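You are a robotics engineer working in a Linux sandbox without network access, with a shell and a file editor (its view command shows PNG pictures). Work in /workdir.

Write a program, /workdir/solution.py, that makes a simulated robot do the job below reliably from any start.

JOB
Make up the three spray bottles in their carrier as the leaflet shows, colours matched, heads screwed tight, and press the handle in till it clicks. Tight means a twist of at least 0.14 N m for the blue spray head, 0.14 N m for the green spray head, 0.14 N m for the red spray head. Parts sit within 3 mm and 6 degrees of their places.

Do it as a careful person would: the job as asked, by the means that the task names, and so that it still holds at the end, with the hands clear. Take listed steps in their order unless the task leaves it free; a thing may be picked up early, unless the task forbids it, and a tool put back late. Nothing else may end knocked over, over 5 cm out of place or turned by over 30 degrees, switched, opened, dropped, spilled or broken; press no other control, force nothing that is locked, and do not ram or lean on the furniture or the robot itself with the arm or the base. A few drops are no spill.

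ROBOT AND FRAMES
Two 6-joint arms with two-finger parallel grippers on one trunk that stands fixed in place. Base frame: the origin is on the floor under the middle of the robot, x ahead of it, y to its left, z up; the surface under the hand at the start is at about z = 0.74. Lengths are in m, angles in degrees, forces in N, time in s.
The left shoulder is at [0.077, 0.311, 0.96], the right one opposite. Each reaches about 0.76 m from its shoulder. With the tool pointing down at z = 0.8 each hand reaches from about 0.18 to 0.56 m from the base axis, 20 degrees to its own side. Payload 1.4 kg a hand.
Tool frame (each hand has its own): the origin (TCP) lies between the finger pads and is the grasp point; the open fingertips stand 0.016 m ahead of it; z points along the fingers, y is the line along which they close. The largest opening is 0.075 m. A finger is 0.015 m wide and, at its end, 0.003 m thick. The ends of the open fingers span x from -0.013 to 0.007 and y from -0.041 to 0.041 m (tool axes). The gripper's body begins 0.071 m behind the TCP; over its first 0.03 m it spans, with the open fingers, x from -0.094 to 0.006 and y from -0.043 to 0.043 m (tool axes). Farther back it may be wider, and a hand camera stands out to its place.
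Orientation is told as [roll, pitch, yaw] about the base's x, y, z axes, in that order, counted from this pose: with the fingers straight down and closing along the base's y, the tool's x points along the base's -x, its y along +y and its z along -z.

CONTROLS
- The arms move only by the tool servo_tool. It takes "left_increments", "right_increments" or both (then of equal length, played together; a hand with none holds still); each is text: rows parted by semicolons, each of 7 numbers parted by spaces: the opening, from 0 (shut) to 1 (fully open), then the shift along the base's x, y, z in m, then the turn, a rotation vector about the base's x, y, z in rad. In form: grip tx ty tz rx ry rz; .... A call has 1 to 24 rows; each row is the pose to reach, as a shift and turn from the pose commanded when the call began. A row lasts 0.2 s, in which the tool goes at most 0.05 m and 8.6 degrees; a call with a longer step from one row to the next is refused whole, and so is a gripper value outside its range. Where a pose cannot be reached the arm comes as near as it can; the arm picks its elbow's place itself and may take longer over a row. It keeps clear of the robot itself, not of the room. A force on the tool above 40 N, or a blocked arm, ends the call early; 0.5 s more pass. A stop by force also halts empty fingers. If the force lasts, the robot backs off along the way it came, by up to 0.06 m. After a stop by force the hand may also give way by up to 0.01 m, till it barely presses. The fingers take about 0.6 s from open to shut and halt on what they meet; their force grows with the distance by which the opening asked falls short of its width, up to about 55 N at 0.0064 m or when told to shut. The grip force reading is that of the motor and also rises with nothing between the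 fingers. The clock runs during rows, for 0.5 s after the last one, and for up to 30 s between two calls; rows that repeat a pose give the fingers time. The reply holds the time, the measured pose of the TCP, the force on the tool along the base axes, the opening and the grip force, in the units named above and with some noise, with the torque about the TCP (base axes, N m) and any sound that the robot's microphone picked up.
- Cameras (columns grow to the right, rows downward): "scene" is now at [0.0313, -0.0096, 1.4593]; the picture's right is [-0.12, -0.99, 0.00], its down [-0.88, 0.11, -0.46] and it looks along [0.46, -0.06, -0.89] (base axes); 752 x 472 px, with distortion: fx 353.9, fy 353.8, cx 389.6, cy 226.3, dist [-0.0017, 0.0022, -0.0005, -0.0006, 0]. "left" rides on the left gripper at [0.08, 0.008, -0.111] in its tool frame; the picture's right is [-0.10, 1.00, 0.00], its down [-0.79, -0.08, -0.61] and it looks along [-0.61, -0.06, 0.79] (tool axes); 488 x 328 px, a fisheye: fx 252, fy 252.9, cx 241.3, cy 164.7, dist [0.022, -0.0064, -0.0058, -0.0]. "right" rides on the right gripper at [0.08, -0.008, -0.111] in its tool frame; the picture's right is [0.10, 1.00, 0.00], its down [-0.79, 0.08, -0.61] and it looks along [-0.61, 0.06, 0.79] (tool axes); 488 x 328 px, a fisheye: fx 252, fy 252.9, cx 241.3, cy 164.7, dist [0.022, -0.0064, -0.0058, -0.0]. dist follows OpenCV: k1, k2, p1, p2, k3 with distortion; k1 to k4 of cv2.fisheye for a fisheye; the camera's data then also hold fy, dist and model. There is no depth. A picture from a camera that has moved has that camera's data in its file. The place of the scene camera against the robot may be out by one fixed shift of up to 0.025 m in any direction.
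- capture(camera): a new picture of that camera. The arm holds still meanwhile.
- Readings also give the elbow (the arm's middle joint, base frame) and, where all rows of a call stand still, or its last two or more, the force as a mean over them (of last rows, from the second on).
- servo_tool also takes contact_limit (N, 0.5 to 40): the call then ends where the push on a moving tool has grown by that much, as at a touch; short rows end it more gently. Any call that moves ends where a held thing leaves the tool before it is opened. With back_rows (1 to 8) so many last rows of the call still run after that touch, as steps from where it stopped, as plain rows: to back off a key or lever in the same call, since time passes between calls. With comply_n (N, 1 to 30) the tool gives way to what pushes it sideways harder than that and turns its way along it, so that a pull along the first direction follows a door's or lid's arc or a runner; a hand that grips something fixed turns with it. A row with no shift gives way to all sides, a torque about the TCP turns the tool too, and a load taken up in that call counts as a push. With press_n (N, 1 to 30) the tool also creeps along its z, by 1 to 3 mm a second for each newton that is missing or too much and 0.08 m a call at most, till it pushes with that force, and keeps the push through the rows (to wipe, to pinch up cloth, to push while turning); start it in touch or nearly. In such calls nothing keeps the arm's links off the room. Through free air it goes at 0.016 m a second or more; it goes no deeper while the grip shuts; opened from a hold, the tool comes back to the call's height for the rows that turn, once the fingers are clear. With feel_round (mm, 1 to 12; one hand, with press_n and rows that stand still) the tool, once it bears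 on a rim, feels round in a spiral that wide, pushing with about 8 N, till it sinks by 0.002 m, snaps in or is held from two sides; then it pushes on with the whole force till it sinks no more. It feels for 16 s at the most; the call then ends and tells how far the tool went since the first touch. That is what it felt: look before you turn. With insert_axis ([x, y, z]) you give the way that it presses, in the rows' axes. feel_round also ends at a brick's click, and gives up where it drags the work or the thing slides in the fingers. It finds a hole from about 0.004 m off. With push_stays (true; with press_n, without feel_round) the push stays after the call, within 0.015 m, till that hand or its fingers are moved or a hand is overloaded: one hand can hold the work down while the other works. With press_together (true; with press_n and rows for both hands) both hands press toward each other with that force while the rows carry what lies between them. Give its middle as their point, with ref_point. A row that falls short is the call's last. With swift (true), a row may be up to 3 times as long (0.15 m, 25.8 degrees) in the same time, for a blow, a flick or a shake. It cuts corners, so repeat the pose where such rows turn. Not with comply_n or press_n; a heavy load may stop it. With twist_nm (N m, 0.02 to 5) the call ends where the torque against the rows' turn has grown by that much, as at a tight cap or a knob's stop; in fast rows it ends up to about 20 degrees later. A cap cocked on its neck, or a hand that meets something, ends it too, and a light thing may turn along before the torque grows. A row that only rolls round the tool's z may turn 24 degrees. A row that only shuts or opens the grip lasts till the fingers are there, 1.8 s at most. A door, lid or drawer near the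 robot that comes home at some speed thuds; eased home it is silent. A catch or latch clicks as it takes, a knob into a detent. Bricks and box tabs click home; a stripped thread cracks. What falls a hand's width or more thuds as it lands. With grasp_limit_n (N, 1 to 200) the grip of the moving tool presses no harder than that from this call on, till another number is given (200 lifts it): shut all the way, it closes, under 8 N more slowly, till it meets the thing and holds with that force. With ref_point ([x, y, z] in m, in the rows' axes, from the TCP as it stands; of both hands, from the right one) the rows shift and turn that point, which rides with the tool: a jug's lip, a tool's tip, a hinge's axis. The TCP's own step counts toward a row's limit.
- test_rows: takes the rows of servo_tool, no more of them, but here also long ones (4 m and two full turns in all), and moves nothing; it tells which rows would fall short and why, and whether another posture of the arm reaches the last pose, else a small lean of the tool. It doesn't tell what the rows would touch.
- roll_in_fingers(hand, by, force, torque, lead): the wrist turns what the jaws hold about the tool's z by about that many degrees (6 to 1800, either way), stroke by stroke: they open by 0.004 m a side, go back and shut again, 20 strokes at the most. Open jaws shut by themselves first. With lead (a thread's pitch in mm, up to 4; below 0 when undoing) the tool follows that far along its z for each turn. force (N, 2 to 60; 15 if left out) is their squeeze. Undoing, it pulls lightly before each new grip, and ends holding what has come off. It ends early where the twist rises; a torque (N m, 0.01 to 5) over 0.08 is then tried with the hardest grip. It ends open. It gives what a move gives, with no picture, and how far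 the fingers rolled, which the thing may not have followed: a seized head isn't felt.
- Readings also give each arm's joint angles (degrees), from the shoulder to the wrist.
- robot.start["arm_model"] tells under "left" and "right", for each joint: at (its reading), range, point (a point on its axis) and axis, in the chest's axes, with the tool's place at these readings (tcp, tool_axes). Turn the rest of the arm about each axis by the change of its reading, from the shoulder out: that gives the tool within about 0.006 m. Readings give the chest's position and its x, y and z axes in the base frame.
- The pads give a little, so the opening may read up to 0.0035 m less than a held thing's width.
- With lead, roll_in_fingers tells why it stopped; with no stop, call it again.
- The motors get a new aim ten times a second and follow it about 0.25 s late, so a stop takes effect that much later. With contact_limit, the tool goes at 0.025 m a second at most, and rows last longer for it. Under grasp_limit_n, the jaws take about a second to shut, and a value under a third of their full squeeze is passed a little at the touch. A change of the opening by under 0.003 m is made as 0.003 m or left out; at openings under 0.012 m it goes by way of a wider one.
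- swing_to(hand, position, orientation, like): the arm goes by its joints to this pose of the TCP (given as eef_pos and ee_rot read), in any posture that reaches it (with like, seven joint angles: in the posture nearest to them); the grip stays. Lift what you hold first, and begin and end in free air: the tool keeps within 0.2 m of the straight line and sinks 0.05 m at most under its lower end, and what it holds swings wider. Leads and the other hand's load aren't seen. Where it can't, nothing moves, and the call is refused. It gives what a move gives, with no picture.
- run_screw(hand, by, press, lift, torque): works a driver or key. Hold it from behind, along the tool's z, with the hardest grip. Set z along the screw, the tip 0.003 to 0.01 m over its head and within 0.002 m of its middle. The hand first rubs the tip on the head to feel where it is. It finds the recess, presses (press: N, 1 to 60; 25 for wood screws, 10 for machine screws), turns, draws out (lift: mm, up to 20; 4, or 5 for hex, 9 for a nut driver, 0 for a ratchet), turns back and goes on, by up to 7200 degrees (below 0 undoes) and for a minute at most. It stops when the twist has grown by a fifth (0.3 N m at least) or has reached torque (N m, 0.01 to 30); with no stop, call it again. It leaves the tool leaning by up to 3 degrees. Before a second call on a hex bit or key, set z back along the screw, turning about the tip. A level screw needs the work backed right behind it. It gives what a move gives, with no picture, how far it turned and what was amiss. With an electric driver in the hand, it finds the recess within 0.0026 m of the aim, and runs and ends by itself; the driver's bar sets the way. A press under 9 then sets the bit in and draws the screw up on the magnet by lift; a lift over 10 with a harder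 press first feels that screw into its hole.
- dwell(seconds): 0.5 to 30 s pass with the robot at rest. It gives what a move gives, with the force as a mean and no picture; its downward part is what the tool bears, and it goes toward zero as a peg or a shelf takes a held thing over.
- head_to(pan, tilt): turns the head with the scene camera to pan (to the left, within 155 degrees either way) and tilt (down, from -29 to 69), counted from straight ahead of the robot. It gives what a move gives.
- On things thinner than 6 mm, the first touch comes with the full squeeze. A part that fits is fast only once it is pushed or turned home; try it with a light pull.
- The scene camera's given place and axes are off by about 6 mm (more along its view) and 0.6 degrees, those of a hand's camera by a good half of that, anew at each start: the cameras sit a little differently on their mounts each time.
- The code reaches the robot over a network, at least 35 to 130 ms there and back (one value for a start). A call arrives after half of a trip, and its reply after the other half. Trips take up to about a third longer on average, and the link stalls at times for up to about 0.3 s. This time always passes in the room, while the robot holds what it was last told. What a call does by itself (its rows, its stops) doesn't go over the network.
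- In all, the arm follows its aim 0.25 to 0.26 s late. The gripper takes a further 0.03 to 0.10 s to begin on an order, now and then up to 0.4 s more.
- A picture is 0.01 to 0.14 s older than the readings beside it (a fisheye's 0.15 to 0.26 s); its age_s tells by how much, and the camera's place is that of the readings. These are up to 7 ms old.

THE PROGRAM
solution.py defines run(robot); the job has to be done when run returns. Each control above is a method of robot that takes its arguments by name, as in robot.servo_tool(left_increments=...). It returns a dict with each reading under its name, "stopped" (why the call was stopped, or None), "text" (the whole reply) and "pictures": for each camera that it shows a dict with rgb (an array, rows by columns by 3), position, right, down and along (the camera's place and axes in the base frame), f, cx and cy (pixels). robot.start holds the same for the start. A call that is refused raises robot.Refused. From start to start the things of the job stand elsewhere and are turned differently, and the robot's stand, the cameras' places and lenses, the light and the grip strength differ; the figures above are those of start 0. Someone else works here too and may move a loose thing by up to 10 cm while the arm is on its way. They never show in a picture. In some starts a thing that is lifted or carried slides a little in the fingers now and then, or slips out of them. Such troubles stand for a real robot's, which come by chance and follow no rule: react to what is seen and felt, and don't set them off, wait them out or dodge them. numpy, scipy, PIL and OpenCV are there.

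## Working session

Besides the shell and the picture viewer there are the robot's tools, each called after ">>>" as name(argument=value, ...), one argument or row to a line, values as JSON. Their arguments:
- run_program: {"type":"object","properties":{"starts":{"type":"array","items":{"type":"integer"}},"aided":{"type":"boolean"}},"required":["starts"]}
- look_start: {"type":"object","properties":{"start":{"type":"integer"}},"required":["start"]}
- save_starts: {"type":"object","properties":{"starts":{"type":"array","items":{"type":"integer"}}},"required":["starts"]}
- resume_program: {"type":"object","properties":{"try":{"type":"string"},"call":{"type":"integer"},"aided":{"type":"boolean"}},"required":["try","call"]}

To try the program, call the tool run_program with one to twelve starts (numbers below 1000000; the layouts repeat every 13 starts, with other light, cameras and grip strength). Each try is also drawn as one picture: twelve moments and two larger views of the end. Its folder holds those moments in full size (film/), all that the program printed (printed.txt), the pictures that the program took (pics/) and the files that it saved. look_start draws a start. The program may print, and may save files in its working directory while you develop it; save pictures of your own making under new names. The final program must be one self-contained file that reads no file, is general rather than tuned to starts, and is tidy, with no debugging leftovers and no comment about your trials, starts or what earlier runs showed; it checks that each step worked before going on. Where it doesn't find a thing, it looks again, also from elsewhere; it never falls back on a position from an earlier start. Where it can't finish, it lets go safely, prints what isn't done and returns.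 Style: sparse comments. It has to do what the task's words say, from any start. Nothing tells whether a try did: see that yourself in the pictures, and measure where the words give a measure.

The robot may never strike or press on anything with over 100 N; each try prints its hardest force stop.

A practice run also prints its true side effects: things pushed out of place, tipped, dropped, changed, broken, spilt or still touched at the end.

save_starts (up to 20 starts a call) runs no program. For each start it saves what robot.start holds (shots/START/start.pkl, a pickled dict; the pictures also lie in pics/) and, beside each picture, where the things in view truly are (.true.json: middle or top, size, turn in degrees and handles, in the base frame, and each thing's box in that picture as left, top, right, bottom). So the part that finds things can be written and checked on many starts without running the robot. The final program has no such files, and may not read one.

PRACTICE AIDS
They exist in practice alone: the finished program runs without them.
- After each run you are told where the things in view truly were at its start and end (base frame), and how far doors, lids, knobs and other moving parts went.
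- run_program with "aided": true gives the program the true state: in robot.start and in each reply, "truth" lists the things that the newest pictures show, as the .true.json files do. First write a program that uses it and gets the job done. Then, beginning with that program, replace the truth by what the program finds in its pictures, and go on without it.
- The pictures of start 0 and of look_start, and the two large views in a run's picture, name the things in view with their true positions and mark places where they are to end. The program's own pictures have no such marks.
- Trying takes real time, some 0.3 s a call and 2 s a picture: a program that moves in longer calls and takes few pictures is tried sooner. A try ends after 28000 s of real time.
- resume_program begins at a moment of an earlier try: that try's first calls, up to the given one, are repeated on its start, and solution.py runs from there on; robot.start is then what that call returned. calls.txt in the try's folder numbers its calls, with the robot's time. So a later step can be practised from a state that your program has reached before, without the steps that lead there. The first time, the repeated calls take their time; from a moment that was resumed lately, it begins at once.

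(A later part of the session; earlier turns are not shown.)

```bash
cd /workdir/dev/src; cat 90_job.py
```

```text
# ---------------------------------------------------------------- the job

TIGHT = .14
THREAD_TURN, THREAD_PITCH, THREAD_DROP = 550, .004, .006
LIGHT_PUSH, FIRM_PUSH = 6, 27
# How far from a shoulder a well may be for easy work, for turning a head and for placing a part.
EASY_REACH, TURNING_REACH, PLACING_REACH = .47, .54, .63
TRAILING = .17  # the length of pull over which the carrier swings in behind a bottle


class Job(Handling):
    last_arm = None

    def entries(self, thing, seat):
        """Poses of a part on its way in, for each turn in which it may go in, and a cost for each."""
        _, hover, _, last = SEATS[thing.kind]
        ways = shift(z=[hover, (hover + last) / 2, last])[None]
        if thing.kind == 'handle':
            gaps = np.array([30, 150, 270]) * DEG
            sides = np.r_[shift(.11 * np.cos(gaps), .11 * np.sin(gaps), hover), shift(z=[.19])]
            ways = np.concatenate([sides[:, None], ways.repeat(4, 0)], 1)
        turns = STATIONS['ring'] if thing.kind == 'ring' else SPINS
        paths = (seat_pose(thing, seat) @ ways[:, None] @ turns[:, None]).reshape(-1, *ways.shape[1:])
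        near = self.resting(thing, seat, self.carrier, *seat.riders * (seat.kind == 'bottle'))
        near = [t for t in near if t.name not in FLOORS]
        paths = paths[clearance(moved(paths, skin_balls(thing)), near).min(1) > .003]
        if thing.kind == 'handle':
            return paths, abs(wrap(2 * (bearing(paths[:, -1, :3, 0]) - bearing(seat.pose[:3, 0])))) / 200
        if thing.kind == 'head':
            outward = bearing((self.carrier.pose @ WELLS[thing.colour] - self.carrier.pose)[:3, 3])
            return paths, (bearing(paths[:, -1, :3, 0]) - outward - THREAD_TURN - 35) % 360 / 300
        return paths, np.zeros(len(paths))

    def plan_pick(self, thing, seat):
        for improvising in ([], self.arms):
            for arm in improvising:
                GRASPS[thing.kind].improvise(arm, thing, self.resting(thing))
            plan = Plan(self, thing, *self.entries(thing, seat))
            for deep in (False, True):
                cost, arm, index = plan.pick(thing.pose, deep)
                if cost < np.inf:
                    return arm, index
        raise NoWay(f'the {thing.name} is out of reach')

    def advance(self, thing, seat):
        """One step that brings a part nearer to its seat."""
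        arm = self.holder(thing)
        if arm is None:
            self.refresh()
            place = seat_pose(thing, seat)
            fallen_in = [turned_like(place, pose) for pose in thing.lost[:1] if norm((pose - place)[:2, 3]) < .02]
            views = self.locate(thing, *fallen_in)
            if norm((thing.pose - seat_pose(thing, seat))[:3, 3]) > .02 or not self.check_seated(thing, seat, views):
                arm, index = self.plan_pick(thing, seat)
                self.pick(arm, thing, index, views)
            return
        cost, action, *details = Plan(self, thing, *self.entries(thing, seat)).onward(arm, inv(arm.hold), arm.grasp, deep=True)
        if cost == np.inf:
            raise NoWay(f'there is no way on for the {thing.name}')
        if action == 'hand over':
            return self.hand_over(arm, *details)
        if action == 'put down':
            return self.put_down(arm, *details)
        self.insert(arm, seat, *details)
        self.let_go(arm)
        views = [self.snap(arm), self.snap(self.other(arm))]
        views[1].noise = OTHER_VIEW_NOISE
        if not self.check_seated(thing, seat, views) and not self.check_seated(thing, seat, self.close_views(thing, seat)):
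            raise Trouble(f'the {thing.name} does not sit right')

    def set_down(self, arm):
        cost, _, *details = Plan(self, arm.held).put_down(arm, inv(arm.hold), arm.grasp, lambda rest: 0, 4)
        if cost == np.inf:
            raise NoWay(f'there is no place to set the {arm.held.name} down')
        self.put_down(arm, *details)

    def reach(self, carrier_poses):
        """How far the farthest well is from the shoulder that is nearer to it."""
        wells = apply(carrier_poses, np.array(list(WELLS.values()))[:, :3, 3])[..., :2]
        return np.min([norm(wells - arm.base[:2]) for arm in self.arms], 0).max(-1)

    def towed(self, pin, pull):
        """How the carrier moves as it trails a bottle at pin that is pulled."""
        askew = wrap(bearing(pin - self.carrier.pose[:3, 3]) - bearing(pull))
        angle = 2 * np.arctan(np.tan(askew * DEG / 2) * np.exp(-norm(pull) / TRAILING)) / DEG - askew
        return shift(*(pin + pull).T) @ rz(angle) @ shift(*-pin)

    def plan_haul(self):
        """The (arm, bottle, grasp, pull) by which the carrier may best be drawn nearer, if there is one."""
        carrier, grasps, options = self.carrier, GRASPS['bottle'], []
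        fixed = self.resting(carrier, *carrier.load)
        body = np.vstack([moved(t.pose, skin_balls(t)) for t in (carrier, *carrier.load) if t.kind in ('carrier', 'head')])
        for bottle, way in product((t for t in carrier.riders if t.kind == 'bottle'), range(90, 271, 10)):
            pulls = np.arange(0, .27, .015)[:, None] * rz(way)[:3, 0]
            moves = self.towed(bottle.pose[:3, 3], pulls)
            room = clearance(moved(moves, body), split_floors(fixed)[1], .06)
            depth = (inv(self.bench) @ moves @ carrier.pose)[:, 0, 3]
            clear = np.cumprod((room > min(.012, room[0] - .002)) & (depth > min(-.17, depth[0] - .002)))
            gain = self.reach(carrier.pose) - np.maximum(self.reach(moves @ carrier.pose), EASY_REACH)
            cost = np.where(clear * gain > .02, norm(pulls) * 8 - gain * 100 - room * 40, np.inf)
            options += [(cost[i], bottle, pulls[i], moves[i]) for i in cheapest(cost, 1)]
        best, takings = NO_WAY, {}
        for (cost, bottle, pull, move), arm in product(sorted(options, key=lambda option: option[0])[:16], self.arms):
            if cost < best[0] and not arm.held:
                tools = (bottle.pose @ grasps.poses)[:, None] @ APPROACH
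                if (arm, bottle) not in takings:
                    takings[arm, bottle] = rate(arm, tools, grasps.opening, self.resting(bottle)) + self.grudges(bottle, arm)
                able = cheapest(takings[arm, bottle], 150)
                arrived = [Thing(t.name, t.kind, t.shape, pose=move @ t.pose) for t in (carrier, *carrier.load)
                           if t not in (bottle, *bottle.load)]
                ways = shift(*np.outer(pull, np.linspace(0, 1, 6))) @ tools[able, :1]
                total = cost + takings[arm, bottle][able] + np.maximum(
                    rate(arm, ways, grasps.opening[able], fixed),
                    rate(arm, shift(*pull) @ tools[able], grasps.opening[able], fixed + arrived))
                best = best_of(best, *((total[i], arm, bottle, able[i], pull) for i in cheapest(total, 1)))
        return best[1:] if best[0] < np.inf else None

    def haul(self, arm, bottle, index, pull):
        self.park(self.other(arm))
        self.close_in(arm, bottle, index)
        before, start = bottle.pose, arm.pose
        try:
            self.slide(arm, shift(*pull + [0, 0, .001]) @ start, contact_limit=14)
        finally:
            bottle.pose = before
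            self.carrier.move(self.towed(before[:3, 3], (arm.pose - start)[:3, 3] * [1, 1, 0]) @ self.carrier.pose)
            bottle.move(turned_like(bottle.pose, before))
            self.carrier_moved = True
            self.let_go(arm)
        self.park(arm)
        self.track_carrier(self.snap())
        self.measure_carrier()

    def plan_stroke(self, thing, angle, tilt_cost):
        """The (cost, arm, grasp, angle) of the best stroke toward turning an upright part by an angle."""
        grasps, best = GRASPS[thing.kind], NO_WAY
        obstacles, pose = self.resting(thing), turned_like(shift(*thing.pose[:3, 3]), thing.pose)
        angles = np.sign(angle) * np.unique(np.minimum(np.arange(0, 201, 10), abs(angle)))
        for arm in self.arms:
            able = np.flatnonzero(grasps.firm)
            cost = rate(arm, (pose @ grasps.poses[able])[:, None] @ APPROACH, grasps.opening[able], obstacles)
            toll = grasps.cost + tilt_cost * (1 + grasps.poses[:, 2, 2]) + self.grudges(thing, arm) + (arm is not self.last_arm)
            for turned in angles[1:] if angle else angles:
                able, cost = able[np.isfinite(cost)], cost[np.isfinite(cost)]
                tools = (pose @ rz(turned) @ shift(z=-.002) @ grasps.poses[able])[:, None] @ APPROACH[[0, 2]]
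                cost = np.maximum(cost, rate(arm, tools, grasps.opening[able], obstacles))
                if len(able):
                    total = cost + toll[able] - abs(turned) / 30 - 2 * (turned == angle)
                    best = best_of(best, (total.min(), arm, able[total.argmin()], turned))
        if best[0] == np.inf:
            raise NoWay(f'no hand can turn the {thing.name}')
        return best

    def stroke(self, arm, angle, force, **options):
        """Turns the held part about its upright axis while pressing it down. Returns whether the twist stopped it."""
        thing, tool, rest = arm.held, arm.pose, arm.q
        axis, point = shift(*thing.pose[:3, 3]), arm.hold[:3, 3]
        angles = np.linspace(0, angle, 2 + int(abs(angle) / 4))
        path = arm.solve(axis @ shift(z=angles / 360 * THREAD_PITCH * (thing.kind == 'head')) @ rz(angles) @ inv(axis) @ tool)
        if not (arm.freedom(path) > -1.5).all():
            raise Trouble(f'the {arm.side} hand cannot turn that far')
        stop = None
        for share in (.5, 1) if force > 10 else ():
            stop = stop or self.follow(arm, np.array([rest, rest]), rest=1, push=(force * share, point))
        stop = stop or self.follow(arm, path, .6, 3, push=(force, point) if force else None, **options)
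        if force:
            self.follow(arm, np.array([arm.q if stop else path[-1]] * 2), push=(1, point))
        return 'torque' in (stop or '')

    def regrip(self, arm, thing, index):
        self.park(self.other(arm))
        self.close_in(arm, thing, index, force=200, upright=True)
        self.last_arm = arm

    def stand_up(self, thing, height):
        """Notes that a part which was let go stands upright in the carrier again."""
        place = self.carrier.pose @ (WELLS[thing.colour] if thing.kind == 'head' else np.eye(4))
        thing.pose = turned_like(place @ shift(z=height), thing.pose)

    def inspect(self, thing):
        """Measures a seated part, its seat and the carrier in two close views. Returns its pose over its seat."""
        chain = [self.carrier] + [thing.seat] * (thing.seat is not self.carrier)
        views, best = self.close_views(thing, thing.seat), None
        for angle in sorted(range(-160, 181, 20), key=abs):
            guesses = [*map(self.seat_guess, chain), Guess(thing, thing.pose @ rz(angle), spread(4, (3, 3, 8)))]
            fit(guesses, views, self.known(), .008)
            if best is None or guesses[-1].score > best[-1].score + .05:
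                best = guesses
            if best[-1].score > .62:
                break
        if not any(guess.borne_out for guess in best[:-1]):
            raise Trouble('the carrier is not seen in its place')
        if not best[-1].borne_out:
            thing.lose()
            raise Trouble(f'the {thing.name} has left its place')
        for guess in best:
            if guess.borne_out:
                self.note(guess)
        return inv(seat_pose(thing, thing.seat)) @ thing.pose

    def turn_head(self, head, angle, force, **options):
        """One stroke on a head toward an angle. Returns whether the twist stopped it."""
        _, arm, index, angle = self.plan_stroke(head, angle, 3 if force > LIGHT_PUSH else 1)
        self.regrip(arm, head, index)
        before = bearing(head.pose[:3, 0])
        stalled = self.stroke(arm, angle, force, **options)
        head.turned -= angle + wrap(bearing(head.pose[:3, 0]) - before - angle)
        self.let_go(arm)
        self.stand_up(head, SEATS['head'][0] - THREAD_DROP * min(1, head.turned / THREAD_TURN))
        return stalled

    def screw_on(self, head):
        """One stroke toward a tight head. It counts as tight when it is down and has twice stood more than the twist asked."""
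        left = THREAD_TURN - head.turned
        if left > 110:
            self.turn_head(head, 40 - left, LIGHT_PUSH)
            return
        if head.stalls < 2:
            force, twist = (FIRM_PUSH, TIGHT + .11) if left > -130 else (FIRM_PUSH + 6, TIGHT + .04)
            head.stalls = head.stalls + 1 if self.turn_head(head, -max(left, 0) - 45, force, twist_nm=twist) else 0
        if head.stalls >= 2 or left < -130:
            risen = self.inspect(head)[2, 3] + THREAD_DROP
            head.tight = head.stalls >= 2 and risen < .0027
            if risen >= .0027:
                head.turned, head.stalls = THREAD_TURN * (1 - min(1, risen / THREAD_DROP)), 0
                self.turn_head(head, 60, LIGHT_PUSH)
                raise Trouble(f'the {head.name} has not gone down its thread')

    def off_outward(self, head):
        """How far a head has to turn clockwise for its nozzle to point outward; a little too far counts as below 0."""
        outward = bearing((self.carrier.pose @ WELLS[head.colour] - self.carrier.pose)[:3, 3])
        return (bearing(head.pose[:3, 0]) - outward + 25) % 360 - 25

    def point_outward(self, head):
        """One stroke that turns a tight head together with its bottle."""
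        left = self.off_outward(head)
        self.turn_head(head, -left, 0, twist_nm=TIGHT if left > 0 else TIGHT / 2)
        if abs(self.off_outward(head)) < 4:
            self.inspect(head)

    def off_square(self):
        return wrap(2 * (bearing(self.carrier.pose[:3, 0]) - bearing(self.handle.pose[:3, 0]))) / 2

    def press_handle(self):
        """Turns the handle's bar toward the way that the leaflet shows and, once it is there, presses it home."""
        left = self.off_square()
        _, arm, index, angle = self.plan_stroke(self.handle, left, 2)
        self.regrip(arm, self.handle, index)
        self.stroke(arm, angle + wrap(2 * (self.off_square() - left)) / 2, 0)
        if angle == left:
            rest, point = np.array([arm.q] * 2), apply(arm.hold, np.array([0, 0, .21]))[0]
            for force in (8, 14, 20, 26, 32, 37):
                stop = self.follow(arm, rest, rest=3, push=(force, point))
                self.handle.tight = 'snap' in self.heard
                if stop or self.handle.tight:
                    break
            self.follow(arm, np.array([arm.q] * 2) if stop else rest, push=(1, point))
        self.let_go(arm)
        self.stand_up(self.handle, SEATS['handle'][0])
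        if angle == left and not self.handle.tight:
            raise Trouble('the handle did not click')

    def next_step(self, thing, seat):
        """The step that a part needs next, or None once it is done."""
        fastened = thing.kind in ('head', 'handle')
        if not thing.seat:
            step = partial(self.advance, thing, seat)
        elif fastened and not thing.tight:
            step = partial(self.screw_on, thing) if thing.kind == 'head' else self.press_handle
        elif thing.kind == 'head' and abs(self.off_outward(thing)) > 4:
            step = partial(self.point_outward, thing)
        else:
            return None
        if self.reach(self.carrier.pose) > (TURNING_REACH if fastened else PLACING_REACH):
            plan = self.plan_haul()
            if plan:
                return partial(self.haul, *plan)
        return step

    def recover(self):
        """Takes stock after a step has failed."""
        self.call('dwell', seconds=.5)
        for arm in self.arms:
            if arm.held and arm.held.seat:
                self.let_go(arm)
            elif arm.held and arm.opening < max(.003, GRASPS[arm.held.kind].width[arm.grasp] - .005):
                arm.held.lose()
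                arm.held = None
            arm.mishaps += 1
        self.check_carrier(self.snap())
        for arm in self.arms:
            if arm.held and arm.mishaps > 2:
                with suppress(NoWay):
                    self.set_down(arm)
        self.refresh()

    def persist(self, next_step, thing=None, doubtful=False):
        """Takes steps till there is none left, and takes stock after each one that fails."""
        patience = 8
        for _ in range(60):
            try:
                if doubtful:
                    self.recover()
                    if thing and thing.seat and thing.kind in ('head', 'handle'):
                        self.inspect(thing)
                    doubtful = False
                step = next_step()
                if step is None:
                    return
                step()
            except (Trouble, ValueError) as trouble:
                doubtful, patience = True, patience - (4 if isinstance(trouble, NoWay) else 1)
                if patience <= 0:
                    raise Trouble(trouble)
                print(f'Trying again: {trouble}.')
        raise Trouble('it took too many steps')

    def complete(self, thing, seat):
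        self.persist(partial(self.next_step, thing, seat), thing, doubtful=thing.seat is not None)

    def fit_tube(self, bottle):
        tube = min(self.tubes, key=lambda tube: (tube.seat is not bottle, tube.seat is not None, len(tube.lost)))
        self.complete(tube, bottle)
        bottle.shape = bottle_shape(bottle.colour, with_tube=True)

    def far_first(self, arm):
        return sorted(COLOURS, key=lambda colour: -norm((self.carrier.pose @ WELLS[colour])[:3, 3] - arm.base))

    def stages(self):
        """The leaflet's steps in their order, each as tasks whose order is free; then a last check."""
        left, right = self.arms
        yield [partial(self.complete, self.bottles[colour], self.carrier) for colour in self.far_first(left)]
        yield [partial(self.complete, self.rings[colour], self.bottles[colour]) for colour in self.far_first(left)]
        yield [partial(self.fit_tube, self.bottles[colour]) for colour in self.far_first(left)]
        heads = [partial(self.complete, self.heads[colour], self.bottles[colour]) for colour in self.far_first(right)]
        yield heads
        yield [partial(self.complete, self.handle, self.carrier)]
        yield heads

    def make_up(self):
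        for tasks in self.stages():
            tasks, spare = list(tasks), len(tasks) + 1
            while tasks:
                task = tasks.pop(0)
                try:
                    task()
                except Trouble as trouble:
                    if not spare:
                        raise
                    print(f'Left for later: {trouble}.')
                    tasks, spare = tasks + [task], spare - 1
                    self.free_hands()

    def free_hands(self):
        """Sets down whatever is held and draws the arms back."""
        def next_step():
            steps = [partial(self.set_down, arm) for arm in self.arms if arm.held]
            steps += [partial(self.park, arm) for arm in self.arms if travel(arm.q, PARK) > 8]
            return steps[0] if steps else None

        self.persist(next_step, doubtful=any(arm.held for arm in self.arms))

    def undone(self):
        return ([f'the {part.name} is not in its place' for part in self.parts if not part.seat]
                + [f'the {part.name} is not fast' for part in (*self.heads.values(), self.handle) if part.seat and not part.tight])


def run(robot):
    job = Job(robot)
    try:
        job.prepare()
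        try:
            job.make_up()
        finally:
            job.free_hands()
    except Trouble as trouble:
        print(f'Stopped: {trouble}.')
    undone = job.undone()
    print('Not done: ' + '; '.join(undone) + '.' if undone else 'Done.')
```

```bash
cd /workdir/dev/src; cat 55_grasps.py 50_planning.py
```

```text
# ---------------------------------------------------------------- grasps, hand-overs and regrasps

APPROACH = shift(z=[0, -.015, -.03, -.05])
SPINS = rz(np.arange(0, 360, 10))
LIFTS = {'bottle': .05, 'ring': .04, 'tube': .06, 'head': .04, 'handle': .045}
HAND_OVER_COST, PUT_DOWN_COST, IMPROVISED_COST = 3.0, 3.5, 6.0
# The poses in which a part may be put down on the way.
STATIONS = {'bottle': SPINS, 'ring': np.r_[SPINS, SPINS @ OTHER_FACE],
            'tube': (shift(z=.008) @ SPINS[::3, None] @ ry(86) @ shift(z=-.07) @ SPINS[::3]).reshape(-1, 4, 4),
            'handle': (shift(z=.009) @ SPINS[::3, None] @ rx(89) @ shift(z=-.12) @ SPINS[::18]).reshape(-1, 4, 4),
            'head': np.concatenate([shift(z=z) @ SPINS[::3] @ rx(roll) for z, roll in ((0, 0), (.017, 98), (.017, -98))])}


def pick_path(kind, tools):
    return np.concatenate([shift(z=LIFTS[kind]) @ tools[:, None], tools[:, None] @ APPROACH], 1)


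def pinch(x, z, tilt, depth):
    """The tool across y at a point of a part (mm), which lies depth mm ahead of the TCP."""
    return shift(x * MM, 0, z * MM) @ ry(-tilt) @ DOWN @ shift(z=-depth * MM)


def rim_pinch(floor, tilt):
    """A pinch on a low round rim, with the fingertips' lowest corner at floor."""
    return pinch(0, floor + 7 * abs(math.cos(tilt * DEG)) + 7 * abs(math.sin(tilt * DEG)), tilt, 9)


# Each grasp: the tool's pose on the part, the width, the gap for each finger, a cost, and whether it will do for fitting.
def bottle_grasps():
    for tilt in range(-130, 131, 10):
        yield pinch(0, 121, tilt, 4), 25, 8, abs(tilt) / 150, True
    for z, tilt in product((40, 74), (*range(45, 136, 15), *range(-135, -44, 15))):
        yield pinch(0, z, tilt, 0), 52, 8, .8 + abs(abs(tilt) - 90) / 150, True


def ring_grasps():
    for face in (np.eye(4), OTHER_FACE):
        for tilt in range(-80, 81, 10):
            yield face @ rim_pinch(2.5, tilt), 39, 6, abs(tilt) / 100, True
        for side, roll, tilt in product((-1, 1), (-10, 0, 10), range(-40, 41, 10)):
            wall = shift(0, side * .0165, .005) @ rx(roll) @ shift(z=-.005)
            yield face @ wall @ rim_pinch(3 + abs(roll) / 8, tilt), 7, 5.5, .5 + abs(roll) / 20, False


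def tube_grasps():
    for tilt in range(-80, 81, 10):
        yield rim_pinch(126.5, tilt), 12, 9, abs(tilt) / 150, True
    for z, tilt in product((65, 100), (*range(45, 136, 15), *range(-135, -44, 15))):
        yield pinch(0, z, tilt, 12), 6, 9, .5 + abs(abs(tilt) - 90) / 150, False


def head_grasps():
    for flip, tilt in product((0, 180), range(-120, 121, 10)):
        yield shift(-.005) @ rz(flip) @ pinch(0, 53, tilt, 4), 24, 8, abs(tilt) / 200, True
    for spin, tilt in product(SPINS, range(-135, 136, 15)):
        yield spin @ rim_pinch(3, tilt), 33, 5.5, .3, True
    for spin, tilt in product(SPINS, range(-180, 180, 15)):
        yield spin @ pinch(0, 11, tilt, 11), 33, 3.6, 1.5, False
    for roll, tilt, (depth, gap) in product((-90, 90), range(-180, 180, 10), ((8, 6), (12, 4))):
        yield shift(.046, 0, .0563) @ rx(roll) @ pinch(0, 0, tilt, depth), 17.5, gap, depth / 5, False
        yield shift(z=.0335) @ rx(roll) @ pinch(0, 0, tilt, depth - 2), 67, 4, depth / 4, False
    for tilt in range(-180, 180, 15):
        for along in (0, -.006):
            yield shift(.0375, 0, .0115) @ ry(-26.6) @ shift(z=along) @ rz(90) @ pinch(0, 0, tilt, 9), 5, 6, 3, False
        for x, z, width in ((39, 8, 11.5), (-23, 57, 22), (30, 57, 19.5)):
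            yield pinch(x, z, tilt, 9), width, 6, 2.5, False


def handle_grasps():
    for flip, x, roll, tilt in product((0, 180), (0, -22, 22), range(-90, 91, 15), range(-90, 91, 15)):
        cost = (abs(roll) + abs(tilt)) / 200 + abs(x) / 20
        yield rz(flip) @ shift(z=.21) @ rx(roll) @ pinch(x, 0, tilt, 3), 21, 8, cost, True
    for spin, z, tilt in product(SPINS[::2], (120, 155, 183), (60, 75, 90, 105, -70, -90, -110)):
        yield spin @ pinch(0, z, tilt, 7), 14, 8, .6, True


class Grasps:
    """The ways to hold a kind of part."""

    def __init__(self, shape, options, round_part):
        poses, width, gap, cost, firm = map(np.array, zip(*options))
        width, opening = width * MM, (width + 2 * gap) * MM
        part = [Thing('part', 'part', shape, pose=np.eye(4))]
        free = clearance(moved(poses[:, None] @ APPROACH, hand_balls(opening)[:, None]), part).min(1)
        good = np.flatnonzero((free > .002) & (clearance(moved(poses, hand_balls(width)), part) > -.002))
        self.spins = SPINS if round_part else SPINS[:1]
        self.poses, self.closed = np.zeros((2, 0, 4, 4))
        self.width = self.opening = self.cost = self.firm = np.zeros(0, bool)
        self.add(*(values[good] for values in (poses, poses, width, opening, cost + np.exp(-free / .002) * 2, firm)))

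    def add(self, poses, closed, *values):
        """closed is the tool's pose on the part once the pads have turned the part square to themselves."""
        self.poses, self.closed = (np.r_[old, (self.spins @ new[:, None]).reshape(-1, 4, 4)]
                                   for old, new in ((self.poses, poses), (self.closed, closed)))
        self.width, self.opening, self.cost, self.firm = (
            np.r_[old, np.repeat(new, len(self.spins))]
            for old, new in zip((self.width, self.opening, self.cost, self.firm), values))

    def bent(self, index, bend):
        """Poses, closed poses and openings of grasps that are shifted and skewed; each bend lies within -1 to 1."""
        along, across, back, pitch, roll, yaw, wider = bend.T
        width, tip = self.width[index], shift(z=.011)
        skew = np.minimum(42, .3 / width)
        closed = self.poses[index] @ tip @ shift(along * .003, 0, back * .002 - .001) @ ry(pitch * 10)
        poses = closed @ rx(roll * skew) @ rz(yaw * skew) @ shift(y=across * .003)
        return poses @ inv(tip), closed @ inv(tip), np.minimum(self.opening[index] + .002 + wider * .007, FULL_OPENING)

    def improvise(self, arm, thing, obstacles):
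        """Adds grasps that are bent till they get at a part in a tight spot."""
        rng = np.random.default_rng(len(self.poses))
        floors, others = split_floors(obstacles)
        usual = np.flatnonzero(self.cost < IMPROVISED_COST)
        index = usual.repeat(np.maximum(1, (4000 * self.width[usual] ** -2 / (self.width[usual] ** -2).sum()).astype(int)))
        bend = rng.uniform(-1, 1, (len(index), 7))
        for _ in range(8):
            poses, closed, opening = self.bent(index, bend)
            q = arm.solve(pick_path(thing.kind, thing.pose @ poses))
            room = np.minimum((arm.freedom(q).min(1) - 2) * MM, .008)
            near = np.flatnonzero(room > -.006)
            for part in np.split(near, range(150, len(near), 150)) if len(near) else ():
                balls = arm.balls(q[part], opening[part, None])
                room[part] = np.min([room[part], clearance(balls, others, .01).min(1), 3 * clearance(balls, floors, .004).min(1),
                                     2 * clearance(balls[:, 1:], [thing], .005).min(1) - .002], 0)
            order = np.argsort(.0004 * norm(bend) - room)
            best = order[np.sort(np.unique(index[order], return_index=True)[1])[:40]]
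            good = best[room[best] > .0012][:4]
            found = poses[good], closed[good], self.width[index[good]], opening[good]
            steps = rng.normal(size=(len(best), 14, 7)) * .35 * (np.arange(14) > 0)[:, None]
            index, bend = index[best].repeat(14), np.clip(bend[best, None] + steps, -1, 1).reshape(-1, 7)
        self.add(*found, np.full(len(good), IMPROVISED_COST), np.zeros(len(good), bool))


GRASPS = {'bottle': Grasps(bottle_shape(RED), bottle_grasps(), True), 'ring': Grasps(ring_shape(RED), ring_grasps(), True),
          'tube': Grasps(TUBE, tube_grasps(), True), 'head': Grasps(head_shape(RED), head_grasps(), False),
          'handle': Grasps(HANDLE, handle_grasps(), False)}
NO_WAY = (np.inf, None)


def cheapest(cost, count):
    order = np.argsort(cost)[:count]
    return order[np.isfinite(cost[order])]


def best_of(*options):
    return min(options, key=lambda option: option[0])


class Plan:
    """Chooses hands and grasps that take a part along one of its entry paths (path, waypoint, 4, 4)."""

    def __init__(self, cell, thing, entries=np.zeros((0, 1, 4, 4)), tolls=0):
        self.cell, self.thing, self.entries, self.tolls = cell, thing, entries, tolls
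        self.grasps, self.obstacles = GRASPS[thing.kind], cell.resting(thing)
        self.solids = split_floors(self.obstacles)[1]
        self.placing, self.direct_costs = {}, {}
        spins = len(self.grasps.spins)
        for arm in cell.arms:
            costs = [(self.path_costs(arm, self.grasps.poses[i], i, entries) + tolls).min(initial=np.inf)
                     if self.grasps.firm[i] else np.inf for i in range(0, len(self.grasps.poses), spins)]
            self.placing[arm] = np.repeat(costs, spins)

    def path_costs(self, arm, grip, index, paths):
        tools = paths[:, ::-1] @ grip
        return rate(arm, np.concatenate([tools, tools[:, :1] @ APPROACH[2]], 1), self.grasps.opening[index], self.obstacles)

    def pick_costs(self, arm, pose, indices=slice(None)):
        tools = pick_path(self.thing.kind, pose @ self.grasps.poses[indices])
        return rate(arm, tools, self.grasps.opening[indices], self.obstacles) + self.grasps.cost[indices]

    def alike(self, index):
        poses, width = self.grasps.poses, self.grasps.width
        return (norm(poses[:, :3, 2] - poses[index, :3, 2]) < .45) & (width == width[index])

    def pick(self, pose, deep=False):
        """The cheapest (cost, arm, grasp) to take the part where it rests; deep allows one more step on the way."""
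        costs = {arm: self.pick_costs(arm, pose) + self.cell.grudges(self.thing, arm) for arm in self.cell.arms}
        totals = {arm: cost + self.placing[arm] for arm, cost in costs.items()}
        best = best_of(*((total.min(), arm, total.argmin()) for arm, total in totals.items()))
        for _, (arm, cost) in product(range(4), costs.items()):
            index = cost.argmin()
            if cost[index] < best[0] and not (deep and best[0] < np.inf):
                onward = self.onward(arm, self.grasps.closed[index], index, best[0] - cost[index], deep)
                best = best_of(best, (cost[index] + onward[0], arm, index))
                cost[self.alike(index)] = np.inf
        return best

    def onward(self, arm, grip, index, limit=np.inf, deep=False):
        """The cheapest (cost, action, details) for a part in a hand; dearer ways than limit are not sought."""
        best, taker, width = NO_WAY, self.cell.other(arm), self.grasps.width[index]
        if self.grasps.firm[index] and len(self.entries):
            cost = self.path_costs(arm, grip, index, self.entries) + self.tolls
            best = (cost.min(), 'insert', self.entries[cost.argmin()])
        if min(limit, best[0]) > HAND_OVER_COST + 1:
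            best = best_of(best, self.hand_over(arm, grip, width, self.placing[taker]))
        if min(limit, best[0]) > PUT_DOWN_COST + (2 if self.thing.colour in COLOURS else 9):
            best = best_of(best, self.put_down(arm, grip, index, self.direct_cost, 24))
        if deep and best[0] == np.inf:
            best = self.put_down(arm, grip, index, lambda rest: self.pick(rest)[0], 5)
        values = np.zeros(len(self.grasps.poses))
        for _ in range(6 if deep and best[0] == np.inf else 0):
            cost, *relay = self.hand_over(arm, grip, width, values)
            if cost < best[0]:
                best = best_of(best, (cost + self.onward(taker, self.grasps.poses[relay[2]], relay[2])[0], *relay))
                values[self.alike(relay[2])] = np.inf
        return best

    def free_places(self, arm, count=4):
        """Places on the board that have room and lie well for an arm, with a cost for each."""
        places = apply(self.cell.bench, grid(np.arange(-.21, .03, .02), np.arange(-.34, .35, .02), [0]).T)
        room = clearance(np.c_[places + [0, 0, .004], np.zeros(len(places))][:, None], self.solids, .11)
        cost = (.11 - room) * 12 + abs(norm((places - arm.base)[:, :2]) - .38) * 6
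        cost[room < .04] = np.inf
        for _ in range(count):
            best = cost.argmin()
            if cost[best] < np.inf:
                yield places[best], cost[best]
                cost[norm(places - places[best]) < .08] = np.inf

    def put_down(self, arm, grip, index, cost_from, count):
        """The cheapest way on by a rest on the board; cost_from rates a resting pose, count of them at most."""
        stations, options, best = STATIONS[self.thing.kind], [], NO_WAY
        for place, toll in self.free_places(arm):
            paths = shift(z=[.04, 0]) @ (shift(*place) @ stations)[:, None]
            room = clearance(moved(paths, skin_balls(self.thing)), self.solids).min(1)
            costs = np.where(room > .012, self.path_costs(arm, grip, index, paths) + toll + PUT_DOWN_COST, np.inf)
            options += [(costs[i], paths[i]) for i in cheapest(costs, 1 if len(self.grasps.spins) > 1 else count // 2)]
        for cost, path in sorted(options, key=lambda option: option[0])[:count]:
            if cost + 1 < best[0]:
                best = best_of(best, (cost + cost_from(path[-1]), 'put down', path))
        return best

    def direct_cost(self, pose):
        if pose.tobytes() not in self.direct_costs:
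            able = {arm: np.flatnonzero(np.isfinite(cost)) for arm, cost in self.placing.items()}
            self.direct_costs[pose.tobytes()] = min(
                (self.pick_costs(arm, pose, some) + self.placing[arm][some]).min(initial=np.inf) for arm, some in able.items())
        return self.direct_costs[pose.tobytes()]

    def hands_apart(self, grip, width, indices):
        """Cost of taking the part by these grasps from a hand that holds it by grip."""
        grasps = self.grasps
        taking = moved(grasps.poses[indices, None] @ APPROACH[[0, 2]], hand_balls(grasps.opening[indices])[:, None])
        gap = separation(taking, moved(grip, hand_balls(width))).min(1)
        free = np.flatnonzero(gap > .003)
        leaving = moved(grip @ APPROACH[[0, 2]], hand_balls(width + .012)).reshape(-1, 4)
        holding = moved(grasps.poses[indices[free]], hand_balls(grasps.width[indices[free]]))
        gap[free] = np.minimum(gap[free], separation(holding, leaving))
        return np.where(gap > .003, 3 * np.exp(-np.maximum(gap, 0) / .005), np.inf)

    def hand_over(self, giver, grip, width, values):
        """The cheapest way on by the other hand, given what each of its grasps will cost from there on."""
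        taker, grasps = self.cell.other(giver), self.grasps
        value = values + grasps.cost + self.cell.grudges(self.thing, taker)
        indices = cheapest(value, 700)
        cost = value[indices] + self.hands_apart(grip, width, indices)
        indices, cost = indices[cheapest(cost, 150)], cost[cheapest(cost, 150)]
        meetings, ease = self.meetings(giver)
        meeting, lot = np.zeros((len(indices), 3), int), np.zeros((len(indices), 3))
        for i, index in enumerate(indices):
            freedom = taker.freedom(taker.solve(meetings @ (inv(grip) @ grasps.poses[index])))
            total = np.where(freedom > 6, ease + 1.5 * np.exp(-np.maximum(freedom, 0) / 12), np.inf)
            meeting[i] = np.argsort(total)[[0, 3, 12]]
            lot[i] = cost[i] + total[meeting[i]] + HAND_OVER_COST
        best = NO_WAY
        for flat in cheapest(lot.ravel(), 60):
            if lot.flat[flat] < best[0]:
                index, tool = indices[flat // 3], meetings[meeting.flat[flat]]
                best = best_of(best, (lot.flat[flat] + self.meeting_cost(giver, tool, grip, width, index), 'hand over', tool, index))
        return best

    def meetings(self, giver):
        """Tool poses over the board, between the arms, in which the giver may offer a part."""
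        places = grid((.3, .36, .42, .48), (-.07, 0, .07), (.9, .96, 1.02)).T
        room = clearance(np.c_[places, np.zeros(len(places))][:, None], self.obstacles, .12)
        short = np.maximum(-.22 - apply(inv(self.cell.bench), places)[:, 0], 0)
        cost = (.12 - room) * 30 + short * 20 + places @ [4, 0, 4] + abs(places[:, 1]) * 3
        chosen = np.argsort(cost)[[0, 1, 3, 6]]
        which, yaw, tilt, roll = grid(chosen, range(-60, 61, 15), range(0, 106, 15), range(-105, 106, 15))
        place = places[which.astype(int)]
        tools = shift(*place.T) @ rz(bearing(place - giver.base) + yaw) @ ry(-tilt) @ DOWN @ rz(roll)
        freedom = giver.freedom(giver.solve(tools))
        good = freedom > 8
        return tools[good], 1.5 * np.exp(-freedom[good] / 12) + cost[which.astype(int)][good] - cost.min()

    def meeting_cost(self, giver, tool, grip, width, index):
        taker, opening = self.cell.other(giver), self.grasps.opening[index]
        leaving, taking = tool @ APPROACH, tool @ inv(grip) @ self.grasps.poses[index] @ APPROACH
        cost = rate(giver, leaving[None], width + .012, self.obstacles)[0] + rate(taker, taking[None], opening, self.obstacles)[0]
        if cost < np.inf:
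            one, two = giver.balls(giver.solve(tool), width), taker.balls(taker.solve(taking[0]), opening)
            gap = min(separation(one[len(HAND):], two), separation(two[len(HAND):], one),
                      clearance(moved(tool @ inv(grip), skin_balls(self.thing)), self.obstacles))
            cost += 0 if gap > .028 else np.inf
        return cost


# ---------------------------------------------------------------- clearance and routes

def clearance(balls, things, cap=.03):
    """The least gap between each set of balls and the things, up to cap."""
    flat = balls.reshape(-1, 4)
    x, y, z, radius = np.ascontiguousarray(flat.T)
    gap, reach = np.full(len(flat), cap), radius + cap
    for thing in things:
        corners = apply(thing.pose, thing.shape.corners)
        low, high = corners.min(0), corners.max(0)
        near = np.flatnonzero((z - reach < high[2]) & (y + reach > low[1]) & (y - reach < high[1])
                              & (x + reach > low[0]) & (x - reach < high[0]))
        for part in np.split(near, range(8000, len(near), 8000)) if len(near) else ():
            distance = thing.shape.distance(apply(inv(thing.pose), flat[part, :3]))
            gap[part] = np.minimum(gap[part], distance - radius[part])
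    return gap.reshape(balls.shape[:-1]).min(-1)


def separation(balls, others):
    """The least gap between each set of balls and one other set."""
    flat = balls.reshape((-1,) + balls.shape[-2:])
    gaps = [(cdist(one[:, :3], others[:, :3]) - one[:, 3:] - others[:, 3]).min() for one in flat]
    return np.array(gaps).reshape(balls.shape[:-2])


def split_floors(things):
    return [t for t in things if t.name in FLOORS], [t for t in things if t.name not in FLOORS]


def as_balls(points):
    return np.concatenate([points, np.full_like(points[..., :1], MM)], -1)


def skin_balls(thing):
    return as_balls(thing.shape.skin)


def travel(a, b):
    return norm((a - b) * [1.3, 1, 1, .7, .7, .5])


def find_route(arm, goal, gap_at, margin):
    """Joint waypoints from where the arm is to goal; gap_at rates joint values."""
    ends = np.array([arm.q, goal])
    end_tools, end_gaps = arm.tool(ends), gap_at(ends)

    def free(path):
        tools = arm.tool(path)[:, None]
        away = norm(tools[..., :3, 3] - end_tools[:, :3, 3]) + .05 * norm(tools[..., :3, 0] - end_tools[:, :3, 0])
        return gap_at(path) >= np.minimum(margin, (np.minimum(end_gaps - .0015, end_gaps * .7) + .15 * away).min(1))

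    def passable(a, b):
        length = travel(a, b)
        first = np.arange(.35, min(5, length), .35) / length
        shares = np.r_[first, np.linspace(0, 1, 3 + int(length / 1.3))[1:-1], 1 - first]
        return free(a + shares[:, None] * (b - a)).all()

    if passable(*ends):
        return ends
    tools, shares = arm.tool(np.linspace(*ends, 5)), RANDOM.random((300, 1))
    lifted = [arm.solve(shift(z=up) @ tools @ shift(z=-back)) for up, back in product((0, .04, .09, .15), (0, .04, .1))]
    scattered = ends[0] + shares * (goal - ends[0]) + RANDOM.normal(size=(300, 6)) * [15, 20, 20, 25, 20, 25]
    beside = ends[np.arange(60) % 2] + RANDOM.normal(size=(60, 6)) * [4, 6, 6, 10, 8, 8]
    aloft = arm.tool(ends[0] + np.clip(shares + .25 * RANDOM.normal(size=(300, 6)), 0, 1) * (goal - ends[0]))
    aloft[:, :3, 3] = (np.c_[1 - shares, shares] @ end_tools[:, :3, 3]) + RANDOM.uniform([-.05, -.05, 0], [.05, .05, .2], (300, 3))
    drawn_back = np.linspace(*ends, 3) * [1, 0, 0, 0, 1, 1] + PARK * [0, 1, 1, 1, 0, 0]
    nodes = ends
    for group in (np.vstack(lifted[1:]), drawn_back, beside, scattered, arm.solve(aloft)):
        group = group[arm.freedom(group) > 1]
        nodes = np.vstack([nodes, group[free(group)][:50]]) if len(group) else nodes
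    lengths = (travel(nodes[:, None], nodes) + 10) ** 1.3
    lengths[0, 1] = lengths[1, 0] = np.inf
    checked = set()
    for _ in range(400):
        previous = dijkstra(lengths, indices=1, return_predecessors=True)[1]
        if previous[0] < 0:
            break
        chain = [0]
        while chain[-1] != 1:
            chain.append(previous[chain[-1]])
        for a, b in zip(chain, chain[1:]):
            if (a, b) not in checked and not passable(nodes[a], nodes[b]):
                lengths[a, b] = lengths[b, a] = np.inf
                break
            checked.add((a, b))
        else:
            for i in range(len(chain) - 2, 0, -1):
                if passable(nodes[chain[i - 1]], nodes[chain[i + 1]]):
                    del chain[i]
            return nodes[chain]
    return None


def rate(arm, tools, opening, things):
    """Cost of tool paths (path, waypoint, 4, 4); infinite where out of reach or in collision."""
    good, q = np.arange(len(tools)), np.zeros(tools.shape[:2] + (6,))
    freedom, gap = np.full(len(tools), 99.0), np.full(len(tools), .02)
    for step in range(tools.shape[1]):
        q[good, step] = arm.solve(tools[good, step])
        freedom[good] = np.minimum(freedom[good], arm.freedom(q[good, step]))
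        good = good[freedom[good] > 2.5]
    good = good[(abs(np.diff(q[good], axis=1)) < 60).all((1, 2))]
    opening = np.broadcast_to(opening, len(tools))
    floors, others = split_floors(things)
    for step in range(tools.shape[1]):
        for part in np.split(good, range(500, len(good), 500)) if len(good) else ():
            balls = arm.balls(q[part, step], opening[part])
            gap[part] = np.min([gap[part], clearance(balls, others, .02), 4 * clearance(balls, floors, .005)], 0)
        good = good[gap[good] > .001]
    cost = np.full(len(tools), np.inf)
    cost[good] = 4 * np.exp(-gap[good] / .004) + 1.5 * np.exp(-freedom[good] / 8)
    return cost


def viewpoints(arm, target, distances):
    """Joint values from which the hand's camera looks at a point, past the fingertips."""
    yaw, tilt, roll, distance = grid(range(-80, 81, 20), range(-15, 91, 15), range(-90, 91, 45), distances)
    aim = arm.mount[:3, 3] + distance[:, None] * [-math.sin(22 * DEG), 0, math.cos(22 * DEG)]
    q = arm.solve(shift(*target) @ rz(bearing(target - arm.base) + yaw) @ ry(-tilt) @ DOWN @ rz(roll) @ shift(*-aim.T))
    return q[arm.freedom(q) > 6]


def in_sight(point, eyes, scene, balls):
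    rays = eyes - point
    offsets = balls[:, :3] - point
    along = np.clip(unit(rays) @ offsets.T, 0, norm(rays)[:, None])
    past_robot = (norm(offsets) ** 2 - along ** 2 > balls[:, 3] ** 2).all(1)
    return past_robot & (first_hits(point, rays, scene)[0] > 1)


def told(ray):
    """The information that a view along a ray gives on a position."""
    way = unit(ray)
    return (np.eye(3) - way[..., None] * way[..., None, :]) / (norm(ray) ** 2)[..., None, None]


def telling_views(arm, q, carrier_pose, count):
    """Of these joint values, those whose views of the carrier say most about the arm's errors, in a short tour."""
    def seen(errors):
        camera = shift(*errors[6:9]) @ arm.tool(q + errors[:6]) @ arm.mount @ pose_of(errors[9:])
        return inv(camera) @ carrier_pose

    plain = seen(np.zeros(15))
    size = np.maximum(norm(plain[:, :3, 3]) / .25, 1)[:, None, None]
    jacobian = np.stack([twist_of(inv(plain) @ seen(step)) for step in np.diag(Arm.ERRORS) * .01], -1) * 100
    jacobian /= spread(.8, .25)[:, None] * size
    information, chosen = np.eye(15), []
    for _ in range(count):
        totals = information + np.swapaxes(jacobian, 1, 2) @ jacobian
        doubt = np.einsum('nij,ij->n', np.linalg.inv(totals), 1e-3 * np.diag([0] * 9 + [8e3] * 3 + [0] * 3)
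                          + np.einsum('nki,nkj->ij', jacobian, jacobian) / len(q) / 20)
        doubt[chosen] = np.inf
        chosen.append(np.argmin(doubt))
        information = totals[chosen[-1]]
    tour = [arm.q]
    while chosen:
        tour.append(q[chosen.pop(np.argmin(travel(q[chosen], tour[-1])))])
    return tour[1:]
```

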